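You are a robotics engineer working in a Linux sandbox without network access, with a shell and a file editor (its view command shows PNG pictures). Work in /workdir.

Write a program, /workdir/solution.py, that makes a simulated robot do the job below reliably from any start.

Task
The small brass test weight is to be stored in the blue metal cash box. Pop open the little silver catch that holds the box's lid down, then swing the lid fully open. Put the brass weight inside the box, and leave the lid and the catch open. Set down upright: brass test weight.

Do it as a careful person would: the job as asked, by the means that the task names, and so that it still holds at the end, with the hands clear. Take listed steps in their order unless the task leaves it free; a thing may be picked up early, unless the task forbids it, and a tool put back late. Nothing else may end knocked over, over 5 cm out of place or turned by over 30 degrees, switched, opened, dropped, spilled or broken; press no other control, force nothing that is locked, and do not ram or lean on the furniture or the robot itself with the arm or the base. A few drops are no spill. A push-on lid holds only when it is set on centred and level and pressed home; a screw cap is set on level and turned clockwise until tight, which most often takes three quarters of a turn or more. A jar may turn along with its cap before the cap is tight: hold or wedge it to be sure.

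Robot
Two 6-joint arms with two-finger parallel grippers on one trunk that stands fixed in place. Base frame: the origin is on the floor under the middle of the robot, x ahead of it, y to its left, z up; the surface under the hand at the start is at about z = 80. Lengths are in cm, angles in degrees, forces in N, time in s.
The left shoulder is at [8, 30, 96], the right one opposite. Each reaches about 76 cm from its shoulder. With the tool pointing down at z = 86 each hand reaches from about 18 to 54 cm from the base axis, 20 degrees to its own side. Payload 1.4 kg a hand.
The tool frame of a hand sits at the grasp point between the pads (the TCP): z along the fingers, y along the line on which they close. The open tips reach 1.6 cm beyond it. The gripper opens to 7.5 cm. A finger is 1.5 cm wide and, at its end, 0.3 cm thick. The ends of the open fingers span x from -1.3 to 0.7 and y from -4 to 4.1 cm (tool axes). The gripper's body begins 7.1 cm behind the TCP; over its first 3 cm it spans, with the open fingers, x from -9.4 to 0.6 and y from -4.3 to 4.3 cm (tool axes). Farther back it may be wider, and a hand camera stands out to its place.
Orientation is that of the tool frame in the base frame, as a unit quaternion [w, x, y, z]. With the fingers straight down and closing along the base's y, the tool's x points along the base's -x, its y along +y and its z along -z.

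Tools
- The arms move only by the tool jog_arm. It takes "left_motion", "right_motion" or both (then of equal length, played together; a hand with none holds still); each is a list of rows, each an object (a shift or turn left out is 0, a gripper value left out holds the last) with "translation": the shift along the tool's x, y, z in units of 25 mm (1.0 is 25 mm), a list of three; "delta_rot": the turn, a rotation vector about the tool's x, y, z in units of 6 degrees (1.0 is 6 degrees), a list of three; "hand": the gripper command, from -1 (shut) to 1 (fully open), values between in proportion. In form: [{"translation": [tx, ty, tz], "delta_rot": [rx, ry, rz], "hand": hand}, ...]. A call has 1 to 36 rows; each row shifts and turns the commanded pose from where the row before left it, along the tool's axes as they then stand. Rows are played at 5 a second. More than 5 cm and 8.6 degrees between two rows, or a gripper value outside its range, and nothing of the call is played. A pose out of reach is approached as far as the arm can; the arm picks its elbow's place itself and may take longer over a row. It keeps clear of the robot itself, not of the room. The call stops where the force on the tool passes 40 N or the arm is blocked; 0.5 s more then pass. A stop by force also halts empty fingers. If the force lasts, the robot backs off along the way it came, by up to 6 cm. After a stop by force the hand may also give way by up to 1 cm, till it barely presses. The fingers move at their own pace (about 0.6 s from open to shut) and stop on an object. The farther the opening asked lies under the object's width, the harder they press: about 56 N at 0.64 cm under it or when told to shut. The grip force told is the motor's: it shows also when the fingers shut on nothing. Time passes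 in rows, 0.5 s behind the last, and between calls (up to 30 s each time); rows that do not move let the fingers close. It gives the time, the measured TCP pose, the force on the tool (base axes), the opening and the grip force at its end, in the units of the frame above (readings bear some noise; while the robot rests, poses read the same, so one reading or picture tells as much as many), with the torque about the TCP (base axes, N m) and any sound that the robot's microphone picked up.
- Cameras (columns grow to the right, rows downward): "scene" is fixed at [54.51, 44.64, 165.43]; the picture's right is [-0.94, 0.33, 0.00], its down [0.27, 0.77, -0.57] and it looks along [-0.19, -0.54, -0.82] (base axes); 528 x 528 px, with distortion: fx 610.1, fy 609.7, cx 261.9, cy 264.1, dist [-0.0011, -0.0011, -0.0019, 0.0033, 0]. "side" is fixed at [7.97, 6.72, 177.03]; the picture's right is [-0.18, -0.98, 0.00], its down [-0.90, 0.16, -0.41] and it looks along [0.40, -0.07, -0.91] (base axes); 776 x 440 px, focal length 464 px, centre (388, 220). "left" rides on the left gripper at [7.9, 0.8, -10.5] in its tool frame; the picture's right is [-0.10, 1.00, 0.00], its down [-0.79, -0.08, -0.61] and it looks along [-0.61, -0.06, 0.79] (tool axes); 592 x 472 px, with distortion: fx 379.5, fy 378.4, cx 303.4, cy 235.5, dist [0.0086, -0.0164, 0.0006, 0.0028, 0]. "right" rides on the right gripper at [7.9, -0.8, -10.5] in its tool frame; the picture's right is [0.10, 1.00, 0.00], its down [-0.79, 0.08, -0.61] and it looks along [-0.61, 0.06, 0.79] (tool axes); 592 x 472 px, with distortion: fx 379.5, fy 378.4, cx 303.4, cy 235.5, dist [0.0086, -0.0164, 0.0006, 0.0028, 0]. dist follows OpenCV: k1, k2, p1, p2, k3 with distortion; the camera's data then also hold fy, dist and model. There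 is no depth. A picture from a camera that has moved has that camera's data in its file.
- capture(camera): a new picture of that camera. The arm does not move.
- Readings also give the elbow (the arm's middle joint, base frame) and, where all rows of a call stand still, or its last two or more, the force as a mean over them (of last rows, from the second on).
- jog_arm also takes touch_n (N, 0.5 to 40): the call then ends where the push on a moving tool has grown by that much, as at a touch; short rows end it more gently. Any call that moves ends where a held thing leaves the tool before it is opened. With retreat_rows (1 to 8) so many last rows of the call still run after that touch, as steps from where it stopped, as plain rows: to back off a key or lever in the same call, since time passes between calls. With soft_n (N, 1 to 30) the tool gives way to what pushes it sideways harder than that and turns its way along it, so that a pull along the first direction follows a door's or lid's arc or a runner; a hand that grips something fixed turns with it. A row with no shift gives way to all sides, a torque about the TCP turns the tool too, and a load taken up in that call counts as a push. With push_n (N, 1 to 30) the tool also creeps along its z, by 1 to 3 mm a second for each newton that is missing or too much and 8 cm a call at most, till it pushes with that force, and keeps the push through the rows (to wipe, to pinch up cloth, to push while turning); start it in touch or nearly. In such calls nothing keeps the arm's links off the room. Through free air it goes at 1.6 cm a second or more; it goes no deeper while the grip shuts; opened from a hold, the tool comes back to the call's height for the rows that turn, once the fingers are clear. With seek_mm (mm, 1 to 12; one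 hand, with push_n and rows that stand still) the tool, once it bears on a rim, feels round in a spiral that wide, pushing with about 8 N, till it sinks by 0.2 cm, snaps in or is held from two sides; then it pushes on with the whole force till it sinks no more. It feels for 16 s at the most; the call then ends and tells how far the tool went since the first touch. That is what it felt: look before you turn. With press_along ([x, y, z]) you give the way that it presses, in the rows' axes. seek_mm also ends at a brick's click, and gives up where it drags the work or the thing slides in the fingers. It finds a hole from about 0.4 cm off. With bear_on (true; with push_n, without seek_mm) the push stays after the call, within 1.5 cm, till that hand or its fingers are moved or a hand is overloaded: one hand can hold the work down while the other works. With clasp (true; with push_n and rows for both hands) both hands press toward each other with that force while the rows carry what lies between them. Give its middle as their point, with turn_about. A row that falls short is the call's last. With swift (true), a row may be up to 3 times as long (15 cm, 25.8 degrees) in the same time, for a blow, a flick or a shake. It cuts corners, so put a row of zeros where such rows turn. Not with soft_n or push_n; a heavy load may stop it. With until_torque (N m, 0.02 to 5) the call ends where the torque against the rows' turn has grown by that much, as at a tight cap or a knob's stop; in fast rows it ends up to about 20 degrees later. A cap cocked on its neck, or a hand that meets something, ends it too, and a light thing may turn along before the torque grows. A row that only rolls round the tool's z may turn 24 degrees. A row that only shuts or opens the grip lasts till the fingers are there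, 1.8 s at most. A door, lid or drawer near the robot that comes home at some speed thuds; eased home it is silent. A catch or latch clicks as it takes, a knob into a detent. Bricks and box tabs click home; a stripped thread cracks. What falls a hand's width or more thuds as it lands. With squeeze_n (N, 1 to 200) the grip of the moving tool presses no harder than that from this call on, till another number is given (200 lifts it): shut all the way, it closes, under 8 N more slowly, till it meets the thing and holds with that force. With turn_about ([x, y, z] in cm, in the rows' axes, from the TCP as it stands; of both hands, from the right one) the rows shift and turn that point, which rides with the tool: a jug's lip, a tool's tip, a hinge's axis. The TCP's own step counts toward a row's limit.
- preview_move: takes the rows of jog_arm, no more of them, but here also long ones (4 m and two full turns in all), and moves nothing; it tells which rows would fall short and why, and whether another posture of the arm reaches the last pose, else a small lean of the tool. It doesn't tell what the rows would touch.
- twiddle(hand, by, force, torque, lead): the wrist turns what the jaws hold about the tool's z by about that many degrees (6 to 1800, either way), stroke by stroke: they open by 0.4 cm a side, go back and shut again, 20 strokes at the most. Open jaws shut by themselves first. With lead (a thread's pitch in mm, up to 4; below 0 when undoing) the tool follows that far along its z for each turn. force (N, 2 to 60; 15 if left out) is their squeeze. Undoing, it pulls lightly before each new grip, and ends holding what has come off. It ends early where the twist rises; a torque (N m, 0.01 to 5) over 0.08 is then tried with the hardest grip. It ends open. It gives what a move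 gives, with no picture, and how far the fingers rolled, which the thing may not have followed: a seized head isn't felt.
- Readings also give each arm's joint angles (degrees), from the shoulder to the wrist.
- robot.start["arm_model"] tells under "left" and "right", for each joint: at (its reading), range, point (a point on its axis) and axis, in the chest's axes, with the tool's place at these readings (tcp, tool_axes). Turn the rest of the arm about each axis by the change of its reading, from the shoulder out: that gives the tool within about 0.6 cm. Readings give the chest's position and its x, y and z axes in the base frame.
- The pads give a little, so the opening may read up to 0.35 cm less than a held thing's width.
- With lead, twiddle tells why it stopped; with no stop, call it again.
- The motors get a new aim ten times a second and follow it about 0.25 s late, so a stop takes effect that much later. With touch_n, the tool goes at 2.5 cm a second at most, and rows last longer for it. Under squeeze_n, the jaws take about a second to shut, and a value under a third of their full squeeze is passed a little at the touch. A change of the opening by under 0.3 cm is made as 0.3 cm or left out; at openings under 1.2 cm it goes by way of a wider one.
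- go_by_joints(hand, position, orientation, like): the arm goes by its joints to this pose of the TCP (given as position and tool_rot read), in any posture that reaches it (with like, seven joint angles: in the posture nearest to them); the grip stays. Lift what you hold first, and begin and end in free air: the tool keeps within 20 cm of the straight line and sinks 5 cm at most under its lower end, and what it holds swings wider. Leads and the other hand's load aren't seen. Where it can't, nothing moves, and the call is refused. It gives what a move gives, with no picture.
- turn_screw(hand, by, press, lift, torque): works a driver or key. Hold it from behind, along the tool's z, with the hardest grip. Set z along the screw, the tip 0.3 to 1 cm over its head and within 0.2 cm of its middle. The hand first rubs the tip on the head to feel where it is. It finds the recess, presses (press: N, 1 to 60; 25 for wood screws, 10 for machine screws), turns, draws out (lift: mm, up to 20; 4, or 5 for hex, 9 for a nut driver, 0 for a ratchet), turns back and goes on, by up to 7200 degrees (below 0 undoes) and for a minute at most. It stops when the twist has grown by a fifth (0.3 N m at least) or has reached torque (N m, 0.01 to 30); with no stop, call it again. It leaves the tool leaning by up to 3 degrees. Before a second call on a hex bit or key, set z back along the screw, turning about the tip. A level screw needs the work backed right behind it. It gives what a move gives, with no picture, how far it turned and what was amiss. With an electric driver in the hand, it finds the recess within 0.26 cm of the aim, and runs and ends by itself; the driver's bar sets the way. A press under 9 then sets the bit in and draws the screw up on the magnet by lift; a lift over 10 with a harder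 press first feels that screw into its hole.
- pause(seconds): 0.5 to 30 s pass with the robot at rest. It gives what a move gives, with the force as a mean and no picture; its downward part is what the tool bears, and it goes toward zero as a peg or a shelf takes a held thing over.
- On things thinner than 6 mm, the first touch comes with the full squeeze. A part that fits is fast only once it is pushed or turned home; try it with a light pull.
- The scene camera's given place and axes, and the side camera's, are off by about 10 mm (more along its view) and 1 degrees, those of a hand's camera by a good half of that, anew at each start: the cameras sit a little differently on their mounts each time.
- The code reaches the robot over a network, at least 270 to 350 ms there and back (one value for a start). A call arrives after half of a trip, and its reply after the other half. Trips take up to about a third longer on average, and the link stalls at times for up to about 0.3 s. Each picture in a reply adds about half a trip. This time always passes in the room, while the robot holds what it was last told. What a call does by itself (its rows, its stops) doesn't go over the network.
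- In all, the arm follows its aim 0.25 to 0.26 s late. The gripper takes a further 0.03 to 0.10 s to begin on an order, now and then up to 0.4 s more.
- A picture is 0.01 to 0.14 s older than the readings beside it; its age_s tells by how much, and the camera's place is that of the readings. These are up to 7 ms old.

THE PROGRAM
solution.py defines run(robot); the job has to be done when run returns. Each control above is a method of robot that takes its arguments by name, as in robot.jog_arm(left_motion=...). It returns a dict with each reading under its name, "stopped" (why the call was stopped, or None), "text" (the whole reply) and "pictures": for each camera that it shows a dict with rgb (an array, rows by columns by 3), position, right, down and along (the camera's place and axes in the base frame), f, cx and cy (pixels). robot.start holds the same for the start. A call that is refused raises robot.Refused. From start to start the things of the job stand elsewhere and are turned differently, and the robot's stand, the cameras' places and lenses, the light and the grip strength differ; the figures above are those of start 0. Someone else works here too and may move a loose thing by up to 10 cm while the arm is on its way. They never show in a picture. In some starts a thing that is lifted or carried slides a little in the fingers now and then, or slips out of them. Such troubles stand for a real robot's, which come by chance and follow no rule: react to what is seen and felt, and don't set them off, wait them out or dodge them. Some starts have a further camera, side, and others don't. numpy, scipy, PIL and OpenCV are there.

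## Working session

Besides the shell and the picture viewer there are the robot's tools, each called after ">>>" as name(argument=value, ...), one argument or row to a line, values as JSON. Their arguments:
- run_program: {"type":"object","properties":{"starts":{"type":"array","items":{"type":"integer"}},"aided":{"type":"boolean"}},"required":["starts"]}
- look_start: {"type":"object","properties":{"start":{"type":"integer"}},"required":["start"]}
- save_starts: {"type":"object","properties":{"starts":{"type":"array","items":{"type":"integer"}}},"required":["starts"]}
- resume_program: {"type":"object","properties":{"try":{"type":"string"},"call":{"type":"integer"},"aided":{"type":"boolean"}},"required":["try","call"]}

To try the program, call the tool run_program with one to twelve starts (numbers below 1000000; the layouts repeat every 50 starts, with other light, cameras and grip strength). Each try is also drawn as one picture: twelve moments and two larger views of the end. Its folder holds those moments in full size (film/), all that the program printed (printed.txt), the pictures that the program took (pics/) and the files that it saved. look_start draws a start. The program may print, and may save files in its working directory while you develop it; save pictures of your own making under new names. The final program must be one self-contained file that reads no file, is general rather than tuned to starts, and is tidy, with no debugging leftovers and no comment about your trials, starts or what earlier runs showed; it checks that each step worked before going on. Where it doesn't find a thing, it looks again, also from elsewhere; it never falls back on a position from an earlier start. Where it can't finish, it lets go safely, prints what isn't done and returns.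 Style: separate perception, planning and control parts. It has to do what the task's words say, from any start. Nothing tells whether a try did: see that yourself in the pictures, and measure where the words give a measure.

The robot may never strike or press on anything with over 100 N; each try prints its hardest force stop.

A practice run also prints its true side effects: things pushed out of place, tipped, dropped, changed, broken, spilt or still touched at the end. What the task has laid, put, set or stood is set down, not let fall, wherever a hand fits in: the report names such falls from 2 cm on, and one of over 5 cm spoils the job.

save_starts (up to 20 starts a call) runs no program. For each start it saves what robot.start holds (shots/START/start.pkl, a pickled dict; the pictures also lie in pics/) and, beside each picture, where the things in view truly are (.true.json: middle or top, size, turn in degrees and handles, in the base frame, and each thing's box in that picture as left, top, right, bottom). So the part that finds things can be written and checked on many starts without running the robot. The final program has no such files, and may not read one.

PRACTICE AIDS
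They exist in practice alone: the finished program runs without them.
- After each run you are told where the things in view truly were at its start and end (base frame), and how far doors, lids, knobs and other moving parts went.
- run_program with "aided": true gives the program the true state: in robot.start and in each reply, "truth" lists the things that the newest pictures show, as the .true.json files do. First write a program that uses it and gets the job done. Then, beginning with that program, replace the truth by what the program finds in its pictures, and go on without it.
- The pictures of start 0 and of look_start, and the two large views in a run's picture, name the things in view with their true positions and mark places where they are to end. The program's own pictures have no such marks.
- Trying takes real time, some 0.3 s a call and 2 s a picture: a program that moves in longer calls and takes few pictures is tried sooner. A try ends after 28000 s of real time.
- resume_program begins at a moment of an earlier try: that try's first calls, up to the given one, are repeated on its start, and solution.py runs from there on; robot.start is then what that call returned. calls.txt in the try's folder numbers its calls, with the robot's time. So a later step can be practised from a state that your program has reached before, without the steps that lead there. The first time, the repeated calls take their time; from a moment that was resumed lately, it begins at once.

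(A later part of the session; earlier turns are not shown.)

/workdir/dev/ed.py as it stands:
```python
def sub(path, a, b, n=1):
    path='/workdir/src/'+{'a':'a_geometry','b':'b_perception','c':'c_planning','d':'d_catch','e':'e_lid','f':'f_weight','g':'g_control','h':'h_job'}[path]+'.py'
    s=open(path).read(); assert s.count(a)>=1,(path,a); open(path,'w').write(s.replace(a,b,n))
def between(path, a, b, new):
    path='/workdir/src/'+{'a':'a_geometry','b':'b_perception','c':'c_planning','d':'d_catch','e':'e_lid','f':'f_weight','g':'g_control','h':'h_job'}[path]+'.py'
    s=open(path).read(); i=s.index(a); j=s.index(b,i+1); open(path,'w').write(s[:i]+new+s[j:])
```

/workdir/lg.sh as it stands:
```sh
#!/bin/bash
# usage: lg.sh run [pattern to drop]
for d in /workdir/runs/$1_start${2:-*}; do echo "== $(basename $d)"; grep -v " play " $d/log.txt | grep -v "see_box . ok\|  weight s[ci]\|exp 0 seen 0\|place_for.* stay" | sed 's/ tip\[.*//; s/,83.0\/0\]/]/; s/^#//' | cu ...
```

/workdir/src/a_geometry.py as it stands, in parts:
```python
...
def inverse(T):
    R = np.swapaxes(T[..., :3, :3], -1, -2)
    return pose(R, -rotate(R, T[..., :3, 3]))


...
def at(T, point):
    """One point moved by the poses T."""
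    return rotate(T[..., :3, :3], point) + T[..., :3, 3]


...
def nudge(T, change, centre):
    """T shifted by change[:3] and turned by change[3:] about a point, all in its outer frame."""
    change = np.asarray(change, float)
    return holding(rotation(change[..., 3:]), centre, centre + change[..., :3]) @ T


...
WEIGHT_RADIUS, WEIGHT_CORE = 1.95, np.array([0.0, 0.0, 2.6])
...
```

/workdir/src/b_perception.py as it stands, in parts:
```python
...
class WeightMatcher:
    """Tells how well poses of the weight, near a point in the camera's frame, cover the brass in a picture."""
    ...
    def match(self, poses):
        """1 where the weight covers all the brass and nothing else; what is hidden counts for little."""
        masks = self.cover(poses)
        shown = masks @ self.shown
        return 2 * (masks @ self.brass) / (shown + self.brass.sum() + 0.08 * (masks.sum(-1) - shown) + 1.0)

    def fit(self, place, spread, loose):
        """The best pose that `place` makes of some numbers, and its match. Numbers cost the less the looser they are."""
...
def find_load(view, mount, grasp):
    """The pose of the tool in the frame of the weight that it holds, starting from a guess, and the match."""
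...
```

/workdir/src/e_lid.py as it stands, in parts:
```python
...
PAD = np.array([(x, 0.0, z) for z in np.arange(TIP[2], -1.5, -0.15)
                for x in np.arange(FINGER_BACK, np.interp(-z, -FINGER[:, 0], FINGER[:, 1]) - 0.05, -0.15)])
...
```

```bash
cd /workdir && for s in 55 121 114 109 131; do ./lg.sh 028 $s | cut -c1-170 | grep -v "find_box True\|open_lid" | sed -n '1p;/INDUCED\|held thing/,$p'; done
```

```text
== 028_start55
106 PRINT A step failed: the left arm was stopped: stopped in row 2 (left hand): the held thing left the tool; the commanded pose is now the measured 
119  weight left 0.94 [70.01  9.51 82.42] up1
121  weight left 0.88 [69.41 10.15 82.51] up1
121 pick_up l p-36 -1.0 [63.59 11.62] w7.52 strain[0. 0. 0. 0. 0. 0.] T[c79.9 l105.0 b61.3,-4.2,162.0 w70.3,10.2]
125  weight left 0.85 [70.34  9.62 82.51] up1
127  weight left 0.87 [69.32  9.89 82.34] up1
130  weight left 0.84 [70.06  9.36 82.56] up1
143 pick_up l p-51K -2.4 [69.41 10.15] w2.16 strain[ 0.03 -2.16 -1.28 -4.13 -0.3  -0.02] T[c79.9 l105.0 b61.3,-4.2,162.0 w65.1,12.2,89.1/1]
144  load 0.81 shift[ 0.37 -0.   -0.12] turn[-0.   -0.05 -0.  ] T[c79.9 l105.0 b61.3,-4.2,162.0 w65.1,12.2,89.1/1]
148  load 0.78 shift[0.24 0.01 0.1 ] turn[-0.   -0.73 -0.  ] T[c79.9 l105.0 b61.3,-4.2,162.0 w55.5,-2.0,93.3/12]
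166  weight left 0.00 None
168  weight left 0.91 [54.74 -2.07 82.77] up1
168 put_down l p-51K -2.8 [55.65 -1.66] T[c79.9 l105.0 b61.3,-4.2,162.0 w56.0,-2.1,83.3/0]
170 PRINT The weight stands in the open box. T[c79.9 l105.0 b61.3,-4.2,162.0 w56.0,-2.1,83.3/0]
END calls 170 t347.5 cpu103 real522 T[c79.9 l105.0 b61.3,-4.2,162.0 w56.0,-2.1,83.3/0]
== 028_start121
INDUCED SLIDE mode 0
110 PRINT A step failed: induced. T[c80.0 l105.0 b56.0,-9.9,152.0 w50.9,16.6,83.1/0]
112  load 0.97 shift[-0.1  -0.03  0.24] turn[-0.    1.92  0.  ] T[c80.0 l105.0 b56.0,-9.9,152.0 w50.9,16.6,83.1/0]
131  weight left 0.95 [51.43 17.17 82.5 ] up1
133  weight left 0.93 [51.41 17.06 82.63] up1
142 pick_up l p-30 -1.3 [50.92 16.09] w3.81 strain[-0.02 -1.44 -1.24 -0.8   1.32 -0.18] T[c80.0 l105.0 b56.0,-9.9,152.0 w48.5,14.2,90.0/0]
143  load 0.92 shift[ 0.04 -0.1  -0.15] turn[-0.   -0.46  0.  ] T[c80.0 l105.0 b56.0,-9.9,152.0 w48.5,14.2,90.0/0]
148  load 0.95 shift[ 0.15 -0.04 -0.26] turn[-0.    0.23  0.  ] T[c80.0 l105.0 b56.0,-9.9,152.0 w47.3,-6.4,93.6/6]
166  weight left 0.93 [51.33 -8.71 82.78] up1
166 put_down l p-30 -1.1 [51.45 -8.51] T[c80.0 l105.0 b56.0,-9.9,152.0 w51.0,-8.0,83.3/0]
169 PRINT The weight stands in the open box. T[c80.0 l105.0 b56.0,-9.9,152.0 w51.0,-8.0,83.3/0]
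END calls 169 t351.0 cpu126 real593 T[c80.0 l105.0 b56.0,-9.9,152.0 w51.0,-8.0,83.3/0]
== 028_start114
INDUCED SLIDE mode 1
120 PRINT A step failed: induced. T[c80.0 l105.0 b54.0,-8.2,-167.0 w41.7,18.0,89.0/1]
122  load 0.93 shift[ 0.36 -0.07 -0.08] turn[-0.    0.47  0.  ] T[c80.0 l105.0 b54.0,-8.2,-167.0 w41.7,18.0,89.0/1]
128  load 0.91 shift[-0.   -0.02  0.03] turn[ 0.    1.31 -0.  ] T[c80.0 l105.0 b54.0,-8.2,-167.0 w44.6,21.1,87.3/1]
133  load 0.93 shift[-0.02 -0.01  0.03] turn[0.   0.35 0.  ] T[c80.0 l105.0 b54.0,-8.2,-167.0 w50.6,-7.3,93.6/1]
151  weight left 0.00 None
153  weight left 0.97 [50.77 -7.51 82.79] up1
153 put_down l p-36K -2.5 [50.7  -7.52] T[c80.0 l105.0 b54.0,-8.2,-167.0 w51.2,-7.5,83.3/0]
156 PRINT The weight stands in the open box. T[c80.0 l105.0 b54.0,-8.2,-167.0 w51.2,-7.5,83.3/0]
END calls 156 t335.9 cpu122 real583 T[c80.0 l105.0 b54.0,-8.2,-167.0 w51.2,-7.5,83.3/0]
== 028_start109
INDUCED SLIDE mode 1
161 PRINT A step failed: induced. T[c80.0 l105.0 b51.1,-13.0,109.0 w38.9,24.4,89.0/0]
163  load 0.73 shift[ 1.68 -0.1   1.23] turn[-0.    6.54  0.  ] T[c80.0 l105.0 b51.1,-13.0,109.0 w38.9,24.4,89.0/0]
169  load 0.71 shift[1.77 0.14 1.36] turn[ 0.  -3.8  0. ] T[c80.0 l105.0 b51.1,-13.0,109.0 w41.8,27.4,87.5/1]
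173  load 0.67 shift[ 1.81 -0.11  1.06] turn[ 0.    4.16 -0.  ] T[c80.0 l105.0 b51.1,-13.0,109.0 w48.8,-5.6,90.4/6]
187  weight left 0.81 [49.58 -4.75 83.1 ] up1
189  weight left 0.97 [49.66 -5.75 82.76] up1
189 put_down l p-24 -1.1 [49.36 -6.37] T[c80.0 l105.0 b51.1,-13.0,109.0 w49.1,-6.4,83.3/0]
192 PRINT The weight stands in the open box. T[c80.0 l105.0 b51.1,-13.0,109.0 w49.1,-6.4,83.3/0]
END calls 192 t465.6 cpu180 real762 T[c80.0 l105.0 b51.1,-13.0,109.0 w49.1,-6.4,83.3/0]
== 028_start131
INDUCED SLIDE mode 0
115 PRINT A step failed: induced. T[c80.0 l105.0 b52.6,-11.1,72.0 w49.0,27.1,83.1/0]
117  load 0.86 shift[0.98 0.11 1.23] turn[  0.   -11.99  -0.  ] T[c80.0 l105.0 b52.6,-11.1,72.0 w49.0,27.1,83.1/0]
136  weight left 0.94 [49.22 27.98 82.79] up1
138  weight left 0.96 [49.25 28.02 82.91] up1
146 pick_up l p12 -0.4 [48.78 26.94] w3.85 strain[ 0.05 -1.53 -0.43  1.13 -2.03  0.13] T[c80.0 l105.0 b52.6,-11.1,72.0 w49.5,28.3,90.0/0]
147  load 0.97 shift[-0.19 -0.02 -0.18] turn[0.   3.19 0.  ] T[c80.0 l105.0 b52.6,-11.1,72.0 w49.6,28.3,90.2/1]
151  load 0.96 shift[-0.22 -0.02 -0.2 ] turn[-0.    2.23 -0.  ] T[c80.0 l105.0 b52.6,-11.1,72.0 w46.0,12.0,90.3/1]
169  weight left 0.96 [45.13 11.86 82.75] up1
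169 put_down l p12 -0.1 [45.   11.78] T[c80.0 l105.0 b52.6,-11.1,72.0 w44.8,11.1]
173  weight right 0.94 [46.5  10.63 82.69] up1
175  weight right 0.94 [46.29 10.51 83.01] up1
188 PRINT A step failed: the right arm was stopped: stopped in row 3 (right hand): the held thing left the tool; the commanded pose is now the measure
206  weight left 0.96 [41.26  4.62 82.11] up0
208  weight left 0.96 [41.31  4.72 82.33] up0
218 PRINT A step failed: the left arm was stopped: stopped in row 3 (left hand): the held thing left the tool; the commanded pose is now the measured 
236  weight left 0.97 [42.99  5.14 81.65] up0
238  weight left 0.96 [43.03  5.29 82.2 ] up0
249 pick_up l p126 -4.0 [43.37  7.82] w3.81 strain[ 0.15 -1.47 -0.22 -0.06 -3.99  0.3 ] T[c80.0 l105.0 b52.6,-11.1,72.0 w44.1,8.7,88.9/86]
250  load 0.96 shift[ 0.08  0.02 -0.14] turn[-0.    2.17  0.  ] T[c80.0 l105.0 b52.6,-11.1,72.0 w44.1,8.7,88.9/86]
253  load 0.96 shift[ 0.09 -0.05 -0.14] turn[-0.    2.07  0.  ] T[c80.0 l105.0 b52.6,-11.1,72.0 w51.4,24.1,88.9/85]
269  weight left 0.97 [51.22 20.35 81.59] up0
269 put_down l p126 -0.5 [51.   23.52] T[c80.0 l105.0 b52.6,-11.1,72.0 w51.4,20.1,81.9/90]
272  weight left 0.94 [51.04 20.14 81.7 ] up0
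274  weight left 0.96 [51.19 20.41 81.83] up0
287 pick_up l p-84 -2.0 [51.12 23.4 ] w3.82 strain[ 0.05 -1.54 -1.21  0.77  1.4   0.01] T[c80.0 l105.0 b52.6,-11.1,72.0 w51.4,19.6,88.6/90]
288  load 0.98 shift[ 0.17 -0.06  0.17] turn[ 0.   -0.36  0.  ] T[c80.0 l105.0 b52.6,-11.1,72.0 w51.4,19.6,88.6/90]
291  load 0.95 shift[ 0.1  -0.02  0.2 ] turn[-0.  -2.4 -0. ] T[c80.0 l105.0 b52.6,-11.1,72.0 w51.2,21.6,88.6/84]
306  weight left 0.92 [51.32 21.23 81.96] up0
306 put_down l p-84 -0.9 [51.   18.31] T[c80.0 l105.0 b52.6,-11.1,72.0 w51.4,20.4,81.9/90]
309  weight left 0.95 [51.13 20.36 81.96] up0
311  weight left 0.95 [51.21 20.55 81.99] up0
320 pick_up l p-57K -2.5 [51.37 18.18] w2.32 strain[-0.13 -1.19 -0.71  1.06 -4.54  0.03] T[c80.0 l105.0 b52.6,-11.1,72.0 w51.6,24.3,87.7/68]
321  load 0.84 shift[-0.73 -0.1   0.43] turn[ 0.   -3.34 -0.  ] T[c80.0 l105.0 b52.6,-11.1,72.0 w51.6,24.3,87.7/68]
326  load 0.87 shift[-0.78 -0.02  0.62] turn[ 0.   -3.14  0.  ] T[c80.0 l105.0 b52.6,-11.1,72.0 w54.8,-9.6,92.7/31]
345  weight left 0.00 None
347  weight left 0.86 [ 54.58 -11.91  82.63] up1
347 put_down l p-57K -3.7 [54.78 -8.51] T[c80.0 l105.0 b52.6,-11.1,72.0 w54.3,-12.2,83.3/0]
350 PRINT The weight stands in the open box. T[c80.0 l105.0 b52.6,-11.1,72.0 w54.3,-12.2,83.3/0]
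END calls 350 t759.6 cpu262 real1116 T[c80.0 l105.0 b52.6,-11.1,72.0 w54.3,-12.2,83.3/0]
```

```bash
cd /workdir && sed -n '/#175 /,/#222 /p' runs/028_start131/log.txt | sed 's/T\[c80.0 l105.0/T[/' | cut -c1-150; echo; sed -n '/#96 /,/#119 /p' runs/028_start55/log.txt | sed 's/T\[c79.9 l105.0/T[/'| cut -c1-150; sed -n '176,190p;208,219p' runs/028_start131/calls.txt | tr '\n' ';'
```

```text
#175  weight right 0.94 [46.29 10.51 83.01] up1
#176 play r tip[18.93 12.62  0.73] lag[0.43 0.05 0.95] w7.48 T[ b52.6,-11.1,72.0 w44.8,11.1,83.0/0]
#177 play r tip[18.92 12.59  0.82] lag[ 0.11  0.26 -0.36] w7.49 T[ b52.6,-11.1,72.0 w44.8,11.1,83.0/0]
#178 play r tip[18.93 12.64  0.85] lag[ 0.06  0.38 -0.58] w7.5 T[ b52.6,-11.1,72.0 w44.8,11.1,83.0/0]
#179 play r tip[19.06 12.42  1.38] lag[ 0.02  0.37 -0.61] w7.5 T[ b52.6,-11.1,72.0 w44.8,11.1,83.0/0]
#180 play r tip[19.16 12.37  1.36] lag[ 0.19  0.24 -0.33] w7.5 T[ b52.6,-11.1,72.0 w44.8,11.1,83.0/0]
#181 play r tip[19.12 12.35  1.32] lag[ 0.15  0.22 -0.37] w3.85 T[ b52.6,-11.1,72.0 w44.8,11.0,83.1/0]
#182 play r tip[18.59 12.66  1.4 ] lag[-0.62  0.45 -1.85] w3.85 T[ b52.6,-11.1,72.0 w44.3,10.6,83.1/2]
#183 play r tip[18.36 12.86  2.78] lag[-0.83  0.53 -1.98] w3.85 T[ b52.6,-11.1,72.0 w44.1,10.4,84.5/3]
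#184 play r tip[18.45 13.06  2.23] lag[-0.52  0.44 -1.74] w3.85 T[ b52.6,-11.1,72.0 w44.1,10.4,83.9/3]
#185 play r tip[19.03 12.4   3.1 ] lag[-0.35  0.48 -1.79] w3.85 T[ b52.6,-11.1,72.0 w44.6,10.9,84.7/1]
#186 play r tip[18.84 12.67  3.33] lag[-0.39  0.13 -1.27] w3.85 T[ b52.6,-11.1,72.0 w44.5,10.7,85.0/1]
#187 play r tip[17.45 13.96  5.14] lag[-0.44 -0.22 -1.02] w3.85 T[ b52.6,-11.1,72.0 w42.9,9.8,86.8/1]
#188 PRINT A step failed: the right arm was stopped: stopped in row 3 (right hand): the held thing left the tool; the commanded pose is now the measur
#189 play r tip[18.18 14.21 10.03] lag[ 1.25 -0.69  2.93] w0.0 T[ b52.6,-11.1,72.0 w41.3,4.5,81.9/90]
#190 play r tip[18.22 14.09  9.99] lag[ 0.03 -0.12 -0.05] w0.0 T[ b52.6,-11.1,72.0 w41.3,4.5,81.9/90]
#191 play r tip[20.16 17.91 11.66] lag[-0.03 -0.2   0.55] w0.0 T[ b52.6,-11.1,72.0 w41.3,4.5,81.9/90]
#193 find_box True [ 52.96 -11.22  73.12] lid105.0 edge39.0 home[1.3,-2] T[ b52.6,-11.1,72.0 w41.3,4.5,81.9/90]
#194 play r tip[-38.05  12.39  21.88] lag[-0.12  0.37 -0.19] w0.0 T[ b52.6,-11.1,72.0 w41.3,4.5,81.9/90]
#196 find_box True [ 52.94 -11.22  73.16] lid105.0 edge39.0 home[1.3,-2] T[ b52.6,-11.1,72.0 w41.3,4.5,81.9/90]
#198  weight scene 0.93 [40.97  3.96 81.46] up0
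#198  weight side 0.87 [41.05  4.32 81.5 ] up0
#198 open_lid 105.0 home[1.3,-2] T[ b52.6,-11.1,72.0 w41.3,4.5,81.9/90]
#200 find_box True [ 52.93 -11.22  73.17] lid105.0 edge39.0 home[1.3,-2] T[ b52.6,-11.1,72.0 w41.3,4.5,81.9/90]
#202  weight scene 0.94 [40.97  4.04 81.49] up0
#202  weight side 0.87 [41.05  4.33 81.5 ] up0
#203 play l tip[44.49 38.39 21.94] lag[-0.13 -0.15 -0.02] w7.5 T[ b52.6,-11.1,72.0 w41.3,4.5,81.9/90]
#204 play l tip[14.29 15.76  7.78] lag[0.11 0.09 0.27] w7.5 T[ b52.6,-11.1,72.0 w41.3,4.5,81.9/90]
#205 see_box l ok s0.67 c0.33 d0.55 sur2.0 box[ 52.96 -11.04  73.02] lid105.0
#206  weight left 0.96 [41.26  4.62 82.11] up0
#207 play l tip[10.68 15.79  3.82] lag[-0.01 -0.29  0.71] w7.5 T[ b52.6,-11.1,72.0 w41.3,4.5,81.9/90]
#208  weight left 0.96 [41.31  4.72 82.33] up0
#209 play l tip[10.83 15.54  1.76] lag[-0.18  0.17  0.47] w7.5 T[ b52.6,-11.1,72.0 w41.3,4.5,81.9/90]
#210 play l tip[10.82 15.67  1.57] lag[-0.21 -0.31  0.76] w7.5 T[ b52.6,-11.1,72.0 w41.3,4.5,81.9/90]
#211 play l tip[10.83 15.74  1.39] lag[-0.21 -0.25  0.58] w3.84 T[ b52.6,-11.1,72.0 w41.3,4.5,81.9/90]
#212 play l tip[10.97 16.09  1.55] lag[ 0.09  0.74 -1.69] w3.84 T[ b52.6,-11.1,72.0 w41.0,4.7,82.0/91]
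#213 play l tip[11.08 16.29  2.85] lag[ 0.2   0.91 -1.89] w3.84 T[ b52.6,-11.1,72.0 w40.9,4.9,83.2/91]
#214 play l tip[11.22 15.98  3.34] lag[ 0.32  0.62 -1.39] w3.84 T[ b52.6,-11.1,72.0 w41.2,4.9,83.7/92]
#215 play l tip[11.   15.76  3.72] lag[ 0.11  0.39 -1.02] w3.84 T[ b52.6,-11.1,72.0 w41.3,4.7,84.1/91]
#216 play l tip[10.9  15.65  4.06] lag[ 0.04  0.26 -0.69] w3.84 T[ b52.6,-11.1,72.0 w41.4,4.5,84.4/90]
#217 play l tip[12.81 15.71  5.94] lag[-0.05  0.18 -1.07] w3.84 T[ b52.6,-11.1,72.0 w41.9,6.3,86.3/90]
#218 PRINT A step failed: the left arm was stopped: stopped in row 3 (left hand): the held thing left the tool; the commanded pose is now the measured
#219 play l tip[14.17 15.06 11.13] lag[-0.39 -0.48  2.39] w0.0 T[ b52.6,-11.1,72.0 w43.1,5.1,81.9/90]
#220 play l tip[14.23 15.04 11.13] lag[ 0.06 -0.01  0.  ] w0.0 T[ b52.6,-11.1,72.0 w43.1,5.1,81.9/90]
#221 play l tip[18.1  13.34  9.75] lag[-0.12  0.12  0.49] w0.0 T[ b52.6,-11.1,72.0 w43.1,5.1,81.9/90]
#223 find_box True [ 52.94 -11.07  73.05] lid105.0 edge39.0 home[1.3,-2] T[ b52.6,-11.1,72.0 w43.1,5.1,81.9/90]
#224 play l tip[43.99 38.96 22.06] lag[ 0.04 -0.19  0.16] w0.0 T[ b52.6,-11.1,72.0 w43.1,5.1,81.9/90]
#226 find_box True [ 52.93 -11.08  73.05] lid105.0 edge39.0 home[1.3,-2] T[ b52.6,-11.1,72.0 w43.1,5.1,81.9/90]
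#228  weight scene 0.93 [42.69  4.72 81.42] up0
#228  weight side 0.89 [43.38  6.28 82.84] up1
#228 open_lid 105.0 home[1.3,-2] T[ b52.6,-11.1,72.0 w43.1,5.1,81.9/90]
#230 find_box True [ 52.92 -11.08  73.05] lid105.0 edge39.0 home[1.3,-2] T[ b52.6,-11.1,72.0 w43.1,5.1,81.9/90]
#232  weight scene 0.93 [42.72  4.84 81.37] up0
#232  weight side 0.89 [43.37  6.27 82.84] up1
#233 play l tip[44.06 39.03 22.01] lag[ 0.14 -0.2   0.08] w7.46 T[ b52.6,-11.1,72.0 w43.1,5.1,81.9/90]
#234 play l tip[15.46 14.44  7.38] lag[ 0.19  0.21 -0.01] w7.46 T[ b52.6,-11.1,72.0 w43.1,5.1,81.9/90]
#235 see_box l ok s0.74 c0.34 d0.55 sur1.1 box[ 52.94 -11.09  72.89] lid105.0
#236  weight left 0.97 [42.99  5.14 81.65] up0
#237 play l tip[11.81 14.2   3.35] lag[0.22 0.31 0.21] w7.46 T[ b52.6,-11.1,72.0 w43.1,5.1,81.9/90]
#238  weight left 0.96 [43.03  5.29 82.2 ] up0
#239 play l tip[12.01 14.72  1.3 ] lag[-0.01 -0.15  0.92] w7.45 T[ b52.6,-11.1,72.0 w43.1,5.1,81.9/90]
#240 play l tip[11.93 14.48  1.3 ] lag[0.   0.28 0.65] w7.46 T[ b52.6,-11.1,72.0 w43.1,5.1,81.9/90]
#241 play l tip[11.89 14.15  1.34] lag[-0.02  0.19  0.6 ] w7.46 T[ b52.6,-11.1,72.0 w43.1,5.1,81.9/90]
#242 play l tip[11.95 14.03  1.31] lag[0.03 0.06 0.57] w3.81 T[ b52.6,-11.1,72.0 w43.3,5.0,81.9/90]
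#243 play l tip[12.21 14.33  1.45] lag[ 0.35  0.49 -1.9 ] w3.81 T[ b52.6,-11.1,72.0 w43.0,5.3,81.9/91]
#244 play l tip[12.16 14.82  2.97] lag[ 0.38  0.92 -1.91] w3.81 T[ b52.6,-11.1,72.0 w42.7,5.5,83.4/92]
#245 play l tip[12.36 14.21  3.22] lag[ 0.35  0.59 -1.67] w3.81 T[ b52.6,-11.1,72.0 w43.1,5.3,83.7/92]
#246 play l tip[12.01 14.37  3.65] lag[ 0.25  0.48 -1.24] w3.81 T[ b52.6,-11.1,72.0 w43.0,5.2,84.1/91]
#247 play l tip[12.11 14.27  3.73] lag[ 0.12  0.59 -1.17] w3.81 T[ b52.6,-11.1,72.0 w43.0,5.1,84.1/91]
#248 play l tip[13.97 14.37  5.99] lag[-0.01  0.38 -1.15] w3.81 T[ b52.6,-11.1,72.0 w43.5,6.9,86.4/90]
#249 play l tip[15.92 14.4   8.47] lag[-0.09  0.26 -0.87] w3.81 T[ b52.6,-11.1,72.0 w44.1,8.7,88.9/86]
#249 pick_up l p126 -4.0 [43.37  7.82] w3.81 strain[ 0.15 -1.47 -0.22 -0.06 -3.99  0.3 ] T[ b52.6,-11.1,72.0 w44.1,8.7,88.9/86]
#250  load 0.96 shift[ 0.08  0.02 -0.14] turn[-0.    2.17  0.  ] T[ b52.6,-11.1,72.0 w44.1,8.7,88.9/86]
#251 play l tip[32.83 11.93  7.68] lag[ 0.03 -0.19  0.08] w3.81 T[ b52.6,-11.1,72.0 w51.4,24.1,88.2/85]
#252 play l tip[32.54 12.    8.28] lag[-0.1   0.1  -0.64] w3.81 T[ b52.6,-11.1,72.0 w51.3,24.1,88.7/85]
#253  load 0.96 shift[ 0.09 -0.05 -0.14] turn[-0.    2.07  0.  ] T[ b52.6,-11.1,72.0 w51.4,24.1,88.9/85]
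#254 play l tip[31.23 11.79  6.74] lag[ 0.05  0.08 -0.11] w3.81 T[ b52.6,-11.1,72.0 w51.1,22.7,87.2/85]
#255 play l tip[29.89 11.39  4.86] lag[ 0.14 -0.17  0.57] w3.81 T[ b52.6,-11.1,72.0 w51.1,21.3,85.4/85]
#256 play l tip[28.74 11.02  3.65] lag[ 0.27 -0.19  0.86] w3.81 T[ b52.6,-11.1,72.0 w51.1,20.2,84.1/85]
#257 play l tip[28.68 11.27  2.92] lag[0.1  0.13 0.43] w3.81 T[ b52.6,-11.1,72.0 w50.8,20.1,83.4/85]
#258 play l tip[29.02 10.64  2.89] lag[0.2  0.12 0.48] w3.81 T[ b52.6,-11.1,72.0 w51.5,20.2,83.4/85]
#259 play l tip[28.71 11.05  2.28] lag[ 0.29 -0.14  0.67] w3.81 T[ b52.6,-11.1,72.0 w51.0,20.1,82.8/85]
#260 play l tip[28.78 10.94  2.02] lag[ 0.22 -0.04  0.71] w3.81 T[ b52.6,-11.1,72.0 w51.1,20.1,82.5/85]
#261 play l tip[28.8  10.83  1.67] lag[ 0.25 -0.2   0.8 ] w3.81 T[ b52.6,-11.1,72.0 w51.3,20.1,82.2/85]
#262 play l tip[28.87 10.76  1.65] lag[ 0.32 -0.4   1.25] w3.81 T[ b52.6,-11.1,72.0 w51.3,20.1,82.2/85]
#263 play l tip[28.81 10.66  1.67] lag[ 0.3  -0.56  1.65] w3.81 T[ b52.6,-11.1,72.0 w51.4,20.1,82.2/85]
#264 play l tip[28.88 10.69  1.67] lag[ 0.31 -0.67  2.04] w3.81 T[ b52.6,-11.1,72.0 w51.4,20.1,82.2/84]
#265 play l tip[28.83 10.66  1.68] lag[ 0.29 -0.81  2.44] w3.81 T[ b52.6,-11.1,72.0 w51.4,20.1,82.2/84]
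#266 play l tip[28.99 10.68  1.68] lag[ 0.16  0.02 -0.  ] w3.81 T[ b52.6,-11.1,72.0 w51.4,20.1,82.3/84]
#267 play l tip[28.95 10.66  1.68] lag[ 0.12  0.01 -0.  ] w7.5 T[ b52.6,-11.1,72.0 w51.4,20.1,81.9/90]
#268 play l tip[32.77 12.01  8.34] lag[-0.14  0.1  -0.66] w7.5 T[ b52.6,-11.1,72.0 w51.4,20.1,81.9/90]
#269  weight left 0.97 [51.22 20.35 81.59] up0
#269 put_down l p126 -0.5 [51.   23.52] T[ b52.6,-11.1,72.0 w51.4,20.1,81.9/90]
#270 play l tip[32.77 12.    8.35] lag[-0.18  0.1  -0.7 ] w7.5 T[ b52.6,-11.1,72.0 w51.4,20.1,81.9/90]
#271 play l tip[30.06 11.28  6.5 ] lag[ 0.29 -0.19  0.09] w7.5 T[ b52.6,-11.1,72.0 w51.4,20.1,81.9/90]
#272  weight left 0.94 [51.04 20.14 81.7 ] up0
#273 play l tip[30.35 11.39  2.91] lag[-0.04  0.1  -0.45] w7.5 T[ b52.6,-11.1,72.0 w51.4,20.1,81.9/90]
#274  weight left 0.96 [51.19 20.41 81.83] up0
#275 play l tip[30.63 11.36  0.76] lag[-0.17 -0.3   1.14] w7.49 T[ b52.6,-11.1,72.0 w51.4,20.1,81.9/90]
#276 play l tip[30.63 11.35  0.74] lag[-0.2  -0.28  1.32] w7.49 T[ b52.6,-11.1,72.0 w51.4,20.1,81.9/90]
#277 play l tip[30.63 11.36  0.71] lag[-0.26 -0.23  1.52] w7.5 T[ b52.6,-11.1,72.0 w51.4,20.1,81.9/90]
#278 play l tip[30.63 11.35  0.71] lag[-0.32 -0.3   1.72] w7.5 T[ b52.6,-11.1,72.0 w51.4,20.1,81.9/90]
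#279 play l tip[30.64 11.33  0.71] lag[-0.37 -0.44  1.91] w7.5 T[ b52.6,-11.1,72.0 w51.4,20.1,81.9/90]
#280 play l tip[30.68 11.3   0.71] lag[-0.33 -0.47  1.91] w3.82 T[ b52.6,-11.1,72.0 w51.3,20.1,81.9/90]
#281 play l tip[30.48 11.42  0.94] lag[-0.17  0.45 -1.49] w3.82 T[ b52.6,-11.1,72.0 w51.2,20.0,82.0/89]
#282 play l tip[30.42 11.59  1.86] lag[-0.35  0.58 -2.16] w3.82 T[ b52.6,-11.1,72.0 w51.1,20.0,82.8/90]
#283 play l tip[30.64 11.43  2.39] lag[-0.26  0.38 -1.63] w3.82 T[ b52.6,-11.1,72.0 w51.3,20.1,83.3/90]
#284 play l tip[30.57 11.28  2.64] lag[-0.12  0.11 -0.9 ] w3.82 T[ b52.6,-11.1,72.0 w51.4,20.2,83.6/90]
#285 play l tip[30.77 11.45  3.  ] lag[-0.16  0.42 -1.02] w3.82 T[ b52.6,-11.1,72.0 w51.3,20.3,83.9/90]
#286 play l tip[30.34 11.31  5.19] lag[ 0.21  0.35 -1.  ] w3.82 T[ b52.6,-11.1,72.0 w51.3,20.0,86.1/90]
#287 play l tip[30.02 11.14  7.62] lag[ 0.   -0.02  0.58] w3.82 T[ b52.6,-11.1,72.0 w51.4,19.6,88.6/90]
#287 pick_up l p-84 -2.0 [51.12 23.4 ] w3.82 strain[ 0.05 -1.54 -1.21  0.77  1.4   0.01] T[ b52.6,-11.1,72.0 w51.4,19.6,88.6/90]
#288  load 0.98 shift[ 0.17 -0.06  0.17] turn[ 0.   -0.36  0.  ] T[ b52.6,-11.1,72.0 w51.4,19.6,88.6/90]
#289 play l tip[30.99 11.61  7.26] lag[ 0.88  0.4  -0.88] w3.82 T[ b52.6,-11.1,72.0 w51.1,22.0,88.3/86]
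#290 play l tip[30.28 11.37  7.69] lag[ 0.38  0.46 -0.65] w3.82 T[ b52.6,-11.1,72.0 w51.2,21.6,88.6/84]
#291  load 0.95 shift[ 0.1  -0.02  0.2 ] turn[-0.  -2.4 -0. ] T[ b52.6,-11.1,72.0 w51.2,21.6,88.6/84]
#292 play l tip[29.61 11.28  5.11] lag[ 0.22 -0.1   0.66] w3.82 T[ b52.6,-11.1,72.0 w51.1,20.9,86.1/85]
#293 play l tip[29.31 11.03  3.03] lag[ 0.27 -0.28  0.83] w3.82 T[ b52.6,-11.1,72.0 w51.2,20.6,84.0/85]
#294 play l tip[29.45 11.16  2.6 ] lag[ 0.31 -0.2   0.89] w3.82 T[ b52.6,-11.1,72.0 w51.1,20.6,83.6/85]
#295 play l tip[29.32 11.07  2.32] lag[ 0.31 -0.23  1.01] w3.82 T[ b52.6,-11.1,72.0 w51.2,20.6,83.3/85]
#296 play l tip[29.33 11.09  1.82] lag[ 0.29 -0.22  0.91] w3.82 T[ b52.6,-11.1,72.0 w51.1,20.6,82.8/85]
#297 play l tip[29.35 11.14  1.34] lag[ 0.29 -0.18  0.82] w3.82 T[ b52.6,-11.1,72.0 w51.1,20.6,82.3/85]
#298 play l tip[29.36 11.12  1.18] lag[ 0.32 -0.16  1.06] w3.82 T[ b52.6,-11.1,72.0 w51.1,20.6,82.2/85]
#299 play l tip[29.38 11.08  1.14] lag[ 0.36 -0.18  1.42] w3.82 T[ b52.6,-11.1,72.0 w51.1,20.5,82.2/85]
#300 play l tip[29.33 10.82  1.11] lag[ 0.35 -0.42  1.79] w3.82 T[ b52.6,-11.1,72.0 w51.4,20.4,82.2/86]
#301 play l tip[29.2  10.79  1.1 ] lag[ 0.19 -0.59  2.16] w3.82 T[ b52.6,-11.1,72.0 w51.4,20.4,82.1/87]
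#302 play l tip[29.22 10.79  1.06] lag[ 0.   -0.75  2.52] w3.82 T[ b52.6,-11.1,72.0 w51.4,20.4,82.1/88]
#303 play l tip[29.27 10.79  1.03] lag[ 0.05 -0.   -0.03] w3.82 T[ b52.6,-11.1,72.0 w51.4,20.4,82.1/88]
#304 play l tip[29.33 10.84  1.05] lag[ 0.11  0.05 -0.01] w7.5 T[ b52.6,-11.1,72.0 w51.4,20.4,81.9/90]
#305 play l tip[30.17 11.18  7.61] lag[-0.14  0.03 -0.93] w7.5 T[ b52.6,-11.1,72.0 w51.4,20.4,81.9/90]
#306  weight left 0.92 [51.32 21.23 81.96] up0
#306 put_down l p-84 -0.9 [51.   18.31] T[ b52.6,-11.1,72.0 w51.4,20.4,81.9/90]
#307 play l tip[30.2  11.18  7.59] lag[-0.15  0.05 -0.95] w7.5 T[ b52.6,-11.1,72.0 w51.4,20.4,81.9/90]
#308 play l tip[36.34 13.07  7.91] lag[0.2  0.06 0.21] w7.5 T[ b52.6,-11.1,72.0 w51.4,20.4,81.9/90]
#309  weight left 0.95 [51.13 20.36 81.96] up0
#310 play l tip[31.97 11.42  4.2 ] lag[ 0.36 -0.13  0.12] w7.5 T[ b52.6,-11.1,72.0 w51.4,20.4,81.9/90]
#311  weight left 0.95 [51.21 20.55 81.99] up0
#312 play l tip[31.92 11.74  1.17] lag[ 0.09 -0.3   0.81] w7.49 T[ b52.6,-11.1,72.0 w51.4,20.4,81.9/90]
#313 play l tip[31.87 11.67  1.18] lag[ 0.06 -0.38  0.84] w2.32 T[ b52.6,-11.1,72.0 w51.4,20.4,81.9/90]
#314 play l tip[31.87 11.78  1.48] lag[-0.18  0.44 -1.64] w2.32 T[ b52.6,-11.1,72.0 w51.4,20.4,82.0/88]
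#315 play l tip[32.09 12.08  2.82] lag[-0.06  0.66 -1.89] w2.32 T[ b52.6,-11.1,72.0 w51.1,20.6,82.7/74]
#316 play l tip[32.21 11.99  3.3 ] lag[ 0.09  0.58 -1.41] w2.32 T[ b52.6,-11.1,72.0 w51.2,20.8,82.9/69]
#317 play l tip[32.1  11.79  3.36] lag[ 0.25  0.22 -0.82] w2.32 T[ b52.6,-11.1,72.0 w51.3,20.8,82.9/68]
#318 play l tip[32.17 11.89  3.31] lag[ 0.15  0.21 -0.87] w2.32 T[ b52.6,-11.1,72.0 w51.3,20.8,82.9/68]
#319 play l tip[33.93 12.06  5.89] lag[-0.04  0.02 -0.99] w2.32 T[ b52.6,-11.1,72.0 w51.7,22.5,85.5/68]
#320 play l tip[35.49 12.72  8.14] lag[-0.18  0.03 -0.69] w2.32 T[ b52.6,-11.1,72.0 w51.6,24.3,87.7/68]
#320 pick_up l p-57K -2.5 [51.37 18.18] w2.32 strain[-0.13 -1.19 -0.71  1.06 -4.54  0.03] T[ b52.6,-11.1,72.0 w51.6,24.3,87.7/68]
#321  load 0.84 shift[-0.73 -0.1   0.43] turn[ 0.   -3.34 -0.  ] T[ b52.6,-11.1,72.0 w51.6,24.3,87.7/68]
#322 play l tip[ 2.05  0.62 13.66] lag[ 0.    1.79 -1.17] w2.32 T[ b52.6,-11.1,72.0 w52.9,-9.1,90.6/29]
#323 play l tip[ 2.14 -0.64 15.07] lag[ 0.01  1.09 -2.54] w2.32 T[ b52.6,-11.1,72.0 w54.2,-9.6,91.9/31]
#324 play l tip[ 2.13 -1.21 15.86] lag[ 0.05  0.5  -1.75] w2.32 T[ b52.6,-11.1,72.0 w54.8,-9.6,92.6/31]
#325 see_box l ok s0.84 c0.39 d0.55 sur4.1 box[ 52.87 -11.01  72.67] lid105.0
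#326  load 0.87 shift[-0.78 -0.02  0.62] turn[ 0.   -3.14  0.  ] T[ b52.6,-11.1,72.0 w54.8,-9.6,92.7/31]
#327 play l tip[ 2.31 -1.38 13.76] lag[0.15 0.04 0.77] w2.32 T[ b52.6,-11.1,72.0 w54.8,-9.6,91.7/29]
#328 play l tip[ 2.47 -1.16 10.85] lag[0.26 0.13 0.85] w2.32 T[ b52.6,-11.1,72.0 w54.6,-9.2,88.7/25]
#329 play l tip[ 2.33 -1.71  8.52] lag[ 0.09 -0.51  0.98] w2.32 T[ b52.6,-11.1,72.0 w55.0,-9.5,86.5/22]
#330 play l tip[ 2.36 -1.03  7.27] lag[ 0.17 -0.11 -1.11] w2.32 T[ b52.6,-11.1,72.0 w54.3,-9.2,85.1/22]
#331 play l tip[ 2.28 -1.45  8.84] lag[-0.06 -0.06 -0.62] w2.32 T[ b52.6,-11.1,72.0 w54.6,-9.5,86.6/22]
#332 play l tip[ 2.26 -1.29  8.27] lag[-0.05 -0.01 -0.38] w2.32 T[ b52.6,-11.1,72.0 w54.4,-9.4,86.0/22]
#333 play l tip[ 2.39 -1.17  8.07] lag[0.   0.04 0.37] w2.32 T[ b52.6,-11.1,72.0 w54.3,-9.4,86.0/22]
#334 play l tip[ 2.19 -1.5   8.09] lag[-0.11 -0.33  1.45] w2.32 T[ b52.6,-11.1,72.0 w54.7,-9.5,86.0/23]
#335 play l tip[ 2.2  -1.45  7.55] lag[-0.18 -0.32  0.71] w2.32 T[ b52.6,-11.1,72.0 w54.6,-9.5,85.4/23]
#336 play l tip[ 2.43 -1.26  7.  ] lag[-0.01 -0.18  0.18] w2.32 T[ b52.6,-11.1,72.0 w54.4,-9.4,84.8/22]
#337 play l tip[ 2.19 -1.12  6.01] lag[-0.1  -0.12 -0.14] w2.32 T[ b52.6,-11.1,72.0 w54.3,-9.4,83.9/22]
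#338 play l tip[ 2.38 -1.28  5.9 ] lag[-0.08 -0.28  0.73] w2.32 T[ b52.6,-11.1,72.0 w54.4,-9.4,83.9/22]
#339 play l tip[ 2.11 -1.48  5.96] lag[-0.25 -0.56  1.4 ] w2.32 T[ b52.6,-11.1,72.0 w54.6,-9.6,83.8/22]
#340 play l tip[ 2.09 -1.63  6.  ] lag[-0.4  -0.74  1.47] w2.32 T[ b52.6,-11.1,72.0 w54.6,-9.7,83.8/20]
#341 play l tip[ 2.11 -1.52  5.98] lag[-0.46 -0.7   1.17] w2.32 T[ b52.6,-11.1,72.0 w54.6,-9.7,83.8/20]
#342 play l tip[ 2.15 -1.5   5.84] lag[ 0.04  0.01 -0.13] w2.32 T[ b52.6,-11.1,72.0 w54.5,-9.7,83.8/20]
#343 play l tip[ 2.16 -1.52  5.77] lag[ 0.04  0.   -0.2 ] w7.5 T[ b52.6,-11.1,72.0 w54.3,-12.2,83.3/0]
#344 play l tip[ 2.08 -1.21 15.75] lag[-0.24  0.12 -0.98] w7.5 T[ b52.6,-11.1,72.0 w54.3,-12.2,83.3/0]
#345  weight left 0.00 None
#346 play l tip[ 5.05 -4.4  15.01] lag[ 0.14 -0.19 -0.83] w7.5 T[ b52.6,-11.1,72.0 w54.3,-12.2,83.3/0]
#347  weight left 0.86 [ 54.58 -11.91  82.63] up1
#347 put_down l p-57K -3.7 [54.78 -8.51] T[ b52.6,-11.1,72.0 w54.3,-12.2,83.3/0]
#348 play l tip[43.44 39.11 21.62] lag[ 0.06 -0.4   0.14] w7.5 T[ b52.6,-11.1,72.0 w54.3,-12.2,83.3/0]
#350 find_box True [ 52.89 -11.02  72.87] lid105.0 edge39.0 home[1.3,-2] T[ b52.6,-11.1,72.0 w54.3,-12.2,83.3/0]
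#350 PRINT The weight stands in the open box. T[ b52.6,-11.1,72.0 w54.3,-12.2,83.3/0]
END calls 350 t759.6 cpu262 real1116 T[ b52.6,-11.1,72.0 w54.3,-12.2,83.3/0]

#96 play l tip[  3.8  -16.69   7.88] lag[ 0.2  -0.16  0.49] w7.52 T[ b61.3,-4.2,162.0 w65.7,11.3,83.0/0]
#97 see_box l ok s0.73 c0.36 d0.53 sur0.8 box[ 60.11  -4.13 162.23] lid105.0
#98  weight left 0.94 [65.05 10.89 82.5 ] up1
#99 play l tip[ -0.52 -15.88   3.06] lag[-0.21 -0.33  0.73] w7.52 T[ b61.3,-4.2,162.0 w65.7,11.3,83.0/0]
#100  weight left 0.92 [65.11 10.8  82.63] up1
#101 play l tip[ -0.58 -15.74   0.59] lag[-0.23 -0.26  0.99] w7.52 T[ b61.3,-4.2,162.0 w65.7,11.3,83.0/0]
#102 play l tip[ -0.72 -15.74   0.4 ] lag[-0.36 -0.24  0.82] w3.84 T[ b61.3,-4.2,162.0 w65.7,11.3,83.1/0]
#103 play l tip[  0.27 -15.68   0.68] lag[ 0.96 -0.25 -2.09] w3.84 T[ b61.3,-4.2,162.0 w64.8,11.6,83.1/3]
#104 play l tip[  0.59 -15.62   1.53] lag[ 1.18 -0.18 -2.38] w3.84 T[ b61.3,-4.2,162.0 w64.5,11.6,84.0/3]
#105 play l tip[ -0.47 -15.84   2.65] lag[ 0.61 -0.02 -1.61] w3.84 T[ b61.3,-4.2,162.0 w65.3,11.3,85.0/1]
#106 PRINT A step failed: the left arm was stopped: stopped in row 2 (left hand): the held thing left the tool; the commanded pose is now the measured
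#107 play l tip[ -1.85 -15.36   5.35] lag[-1.38  0.19  2.37] w0.0 T[ b61.3,-4.2,162.0 w64.5,11.7,83.0/0]
#108 play l tip[ -1.83 -15.32   5.36] lag[0.02 0.04 0.01] w0.0 T[ b61.3,-4.2,162.0 w64.5,11.7,83.0/0]
#109 play l tip[  2.02 -14.77   6.85] lag[ 0.18  0.01 -1.45] w0.0 T[ b61.3,-4.2,162.0 w64.4,11.7,83.0/0]
#110 find_box True [ 60.07  -4.11 162.32] lid105.0 edge47.0 home[0.4,-1] T[ b61.3,-4.2,162.0 w64.4,11.7,83.0/0]
#111 play l tip[ 44.57 -33.58  21.28] lag[-0.38  0.04  0.14] w0.0 T[ b61.3,-4.2,162.0 w64.4,11.7,83.0/0]
#112 find_box True [ 60.12  -4.15 162.25] lid105.0 edge47.0 home[0.5,-1] T[ b61.3,-4.2,162.0 w64.4,11.7,83.0/0]
#113  weight scene 0.86 [63.61 11.64 82.84] up1
#113 open_lid 105.0 home[0.5,-1] T[ b61.3,-4.2,162.0 w64.4,11.7,83.0/0]
#114 find_box True [ 60.12  -4.15 162.25] lid105.0 edge47.0 home[0.5,-1] T[ b61.3,-4.2,162.0 w64.4,11.7,83.0/0]
#115  weight scene 0.86 [63.59 11.62 82.82] up1
#116 play l tip[ 44.81 -33.46  21.27] lag[-0.26  0.02  0.08] w7.52 T[ b61.3,-4.2,162.0 w64.4,11.7,83.0/0]
#117 play l tip[  4.74 -17.27   7.5 ] lag[ 0.2  -0.29  0.05] w7.52 T[ b61.3,-4.2,162.0 w70.3,10.2,83.0/0]
#118 see_box l ok s0.87 c0.36 d0.59 sur0.5 box[ 60.1   -4.13 162.25] lid105.0
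#119  weight left 0.94 [70.01  9.51 82.42] up1
176 369.3 s jog_arm;177 370.4 s jog_arm;178 371.4 s jog_arm;179 372.5 s jog_arm;180 373.5 s jog_arm;181 376.3 s jog_arm;182 377.8 s jog_arm;183 379.4 s jog_arm;184 380.7 s jog_arm;185 382.1 s jog_arm;186 383.2 s jog_arm;187 384.8 s jog_arm;188 387.4 s jog_arm;189 388.7 s jog_arm;190 389.9 s jog_arm;208 471.8 s capture;209 473.5 s jog_arm;210 474.6 s jog_arm;211 477.1 s jog_arm;212 478.5 s jog_arm;213 480.4 s jog_arm;214 481.9 s jog_arm;215 483.1 s jog_arm;216 484.2 s jog_arm;217 485.7 s jog_arm;218 487.8 s jog_arm;219 489.0 s jog_arm;
```

```bash
cd /workdir/dev && python3 - <<'EOF'
from ed import *
between('b','def find_load(view, mount, grasp):','class Tracker:','''def find_load(view, mount, guesses):
    """The pose of the tool in the frame of the weight that it holds, from guesses in falling likelihood; and the match."""
    back, found = inverse(mount), []
    matcher = WeightMatcher(view, at(back @ inverse(guesses), WEIGHT_CORE).mean(0), ())
    for rank, guess in enumerate(inverse(guesses)):
        relative, score = matcher.fit(lambda x: back @ nudge(guess, np.c_[x[:, :3], x[:, 3:] * Y], PAD),
                                      (0.5, 0.1, 0.5, 12.0), (0.7, 0.2, 0.7, 15.0))
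        found.append((inverse(mount @ relative), score - 0.02 * rank))
    return max(found, key=lambda pair: pair[1])


''')
EOF
grep -n "^TIP\|^FINGER\|def nudge" -A3 ../src/a_geometry.py | head -40
```

```text
89:def nudge(T, change, centre):
90-    """T shifted by change[:3] and turned by change[3:] about a point, all in its outer frame."""
91-    change = np.asarray(change, float)
92-    return holding(rotation(change[..., 3:]), centre, centre + change[..., :3]) @ T
--
244:TIP = np.array([0.1, 0.0, 1.55])
245-FULL_WIDTH = 7.5
246-# Sections through a finger: z, then the x of its slanted side, then its thickness.
247:FINGER = np.array([(1.55, -0.45, 0.28), (0.2, -1.75, 0.52), (-1.1, -2.95, 0.78), (-3.0, -4.7, 1.55),
248-                   (-4.95, -6.7, 2.35), (-6.0, -9.2, 2.4), (-7.1, -9.2, 2.4)])
249:FINGER_BACK = 0.7
250-
251-
252-def chain(a, b, radius, spacing=None):
```

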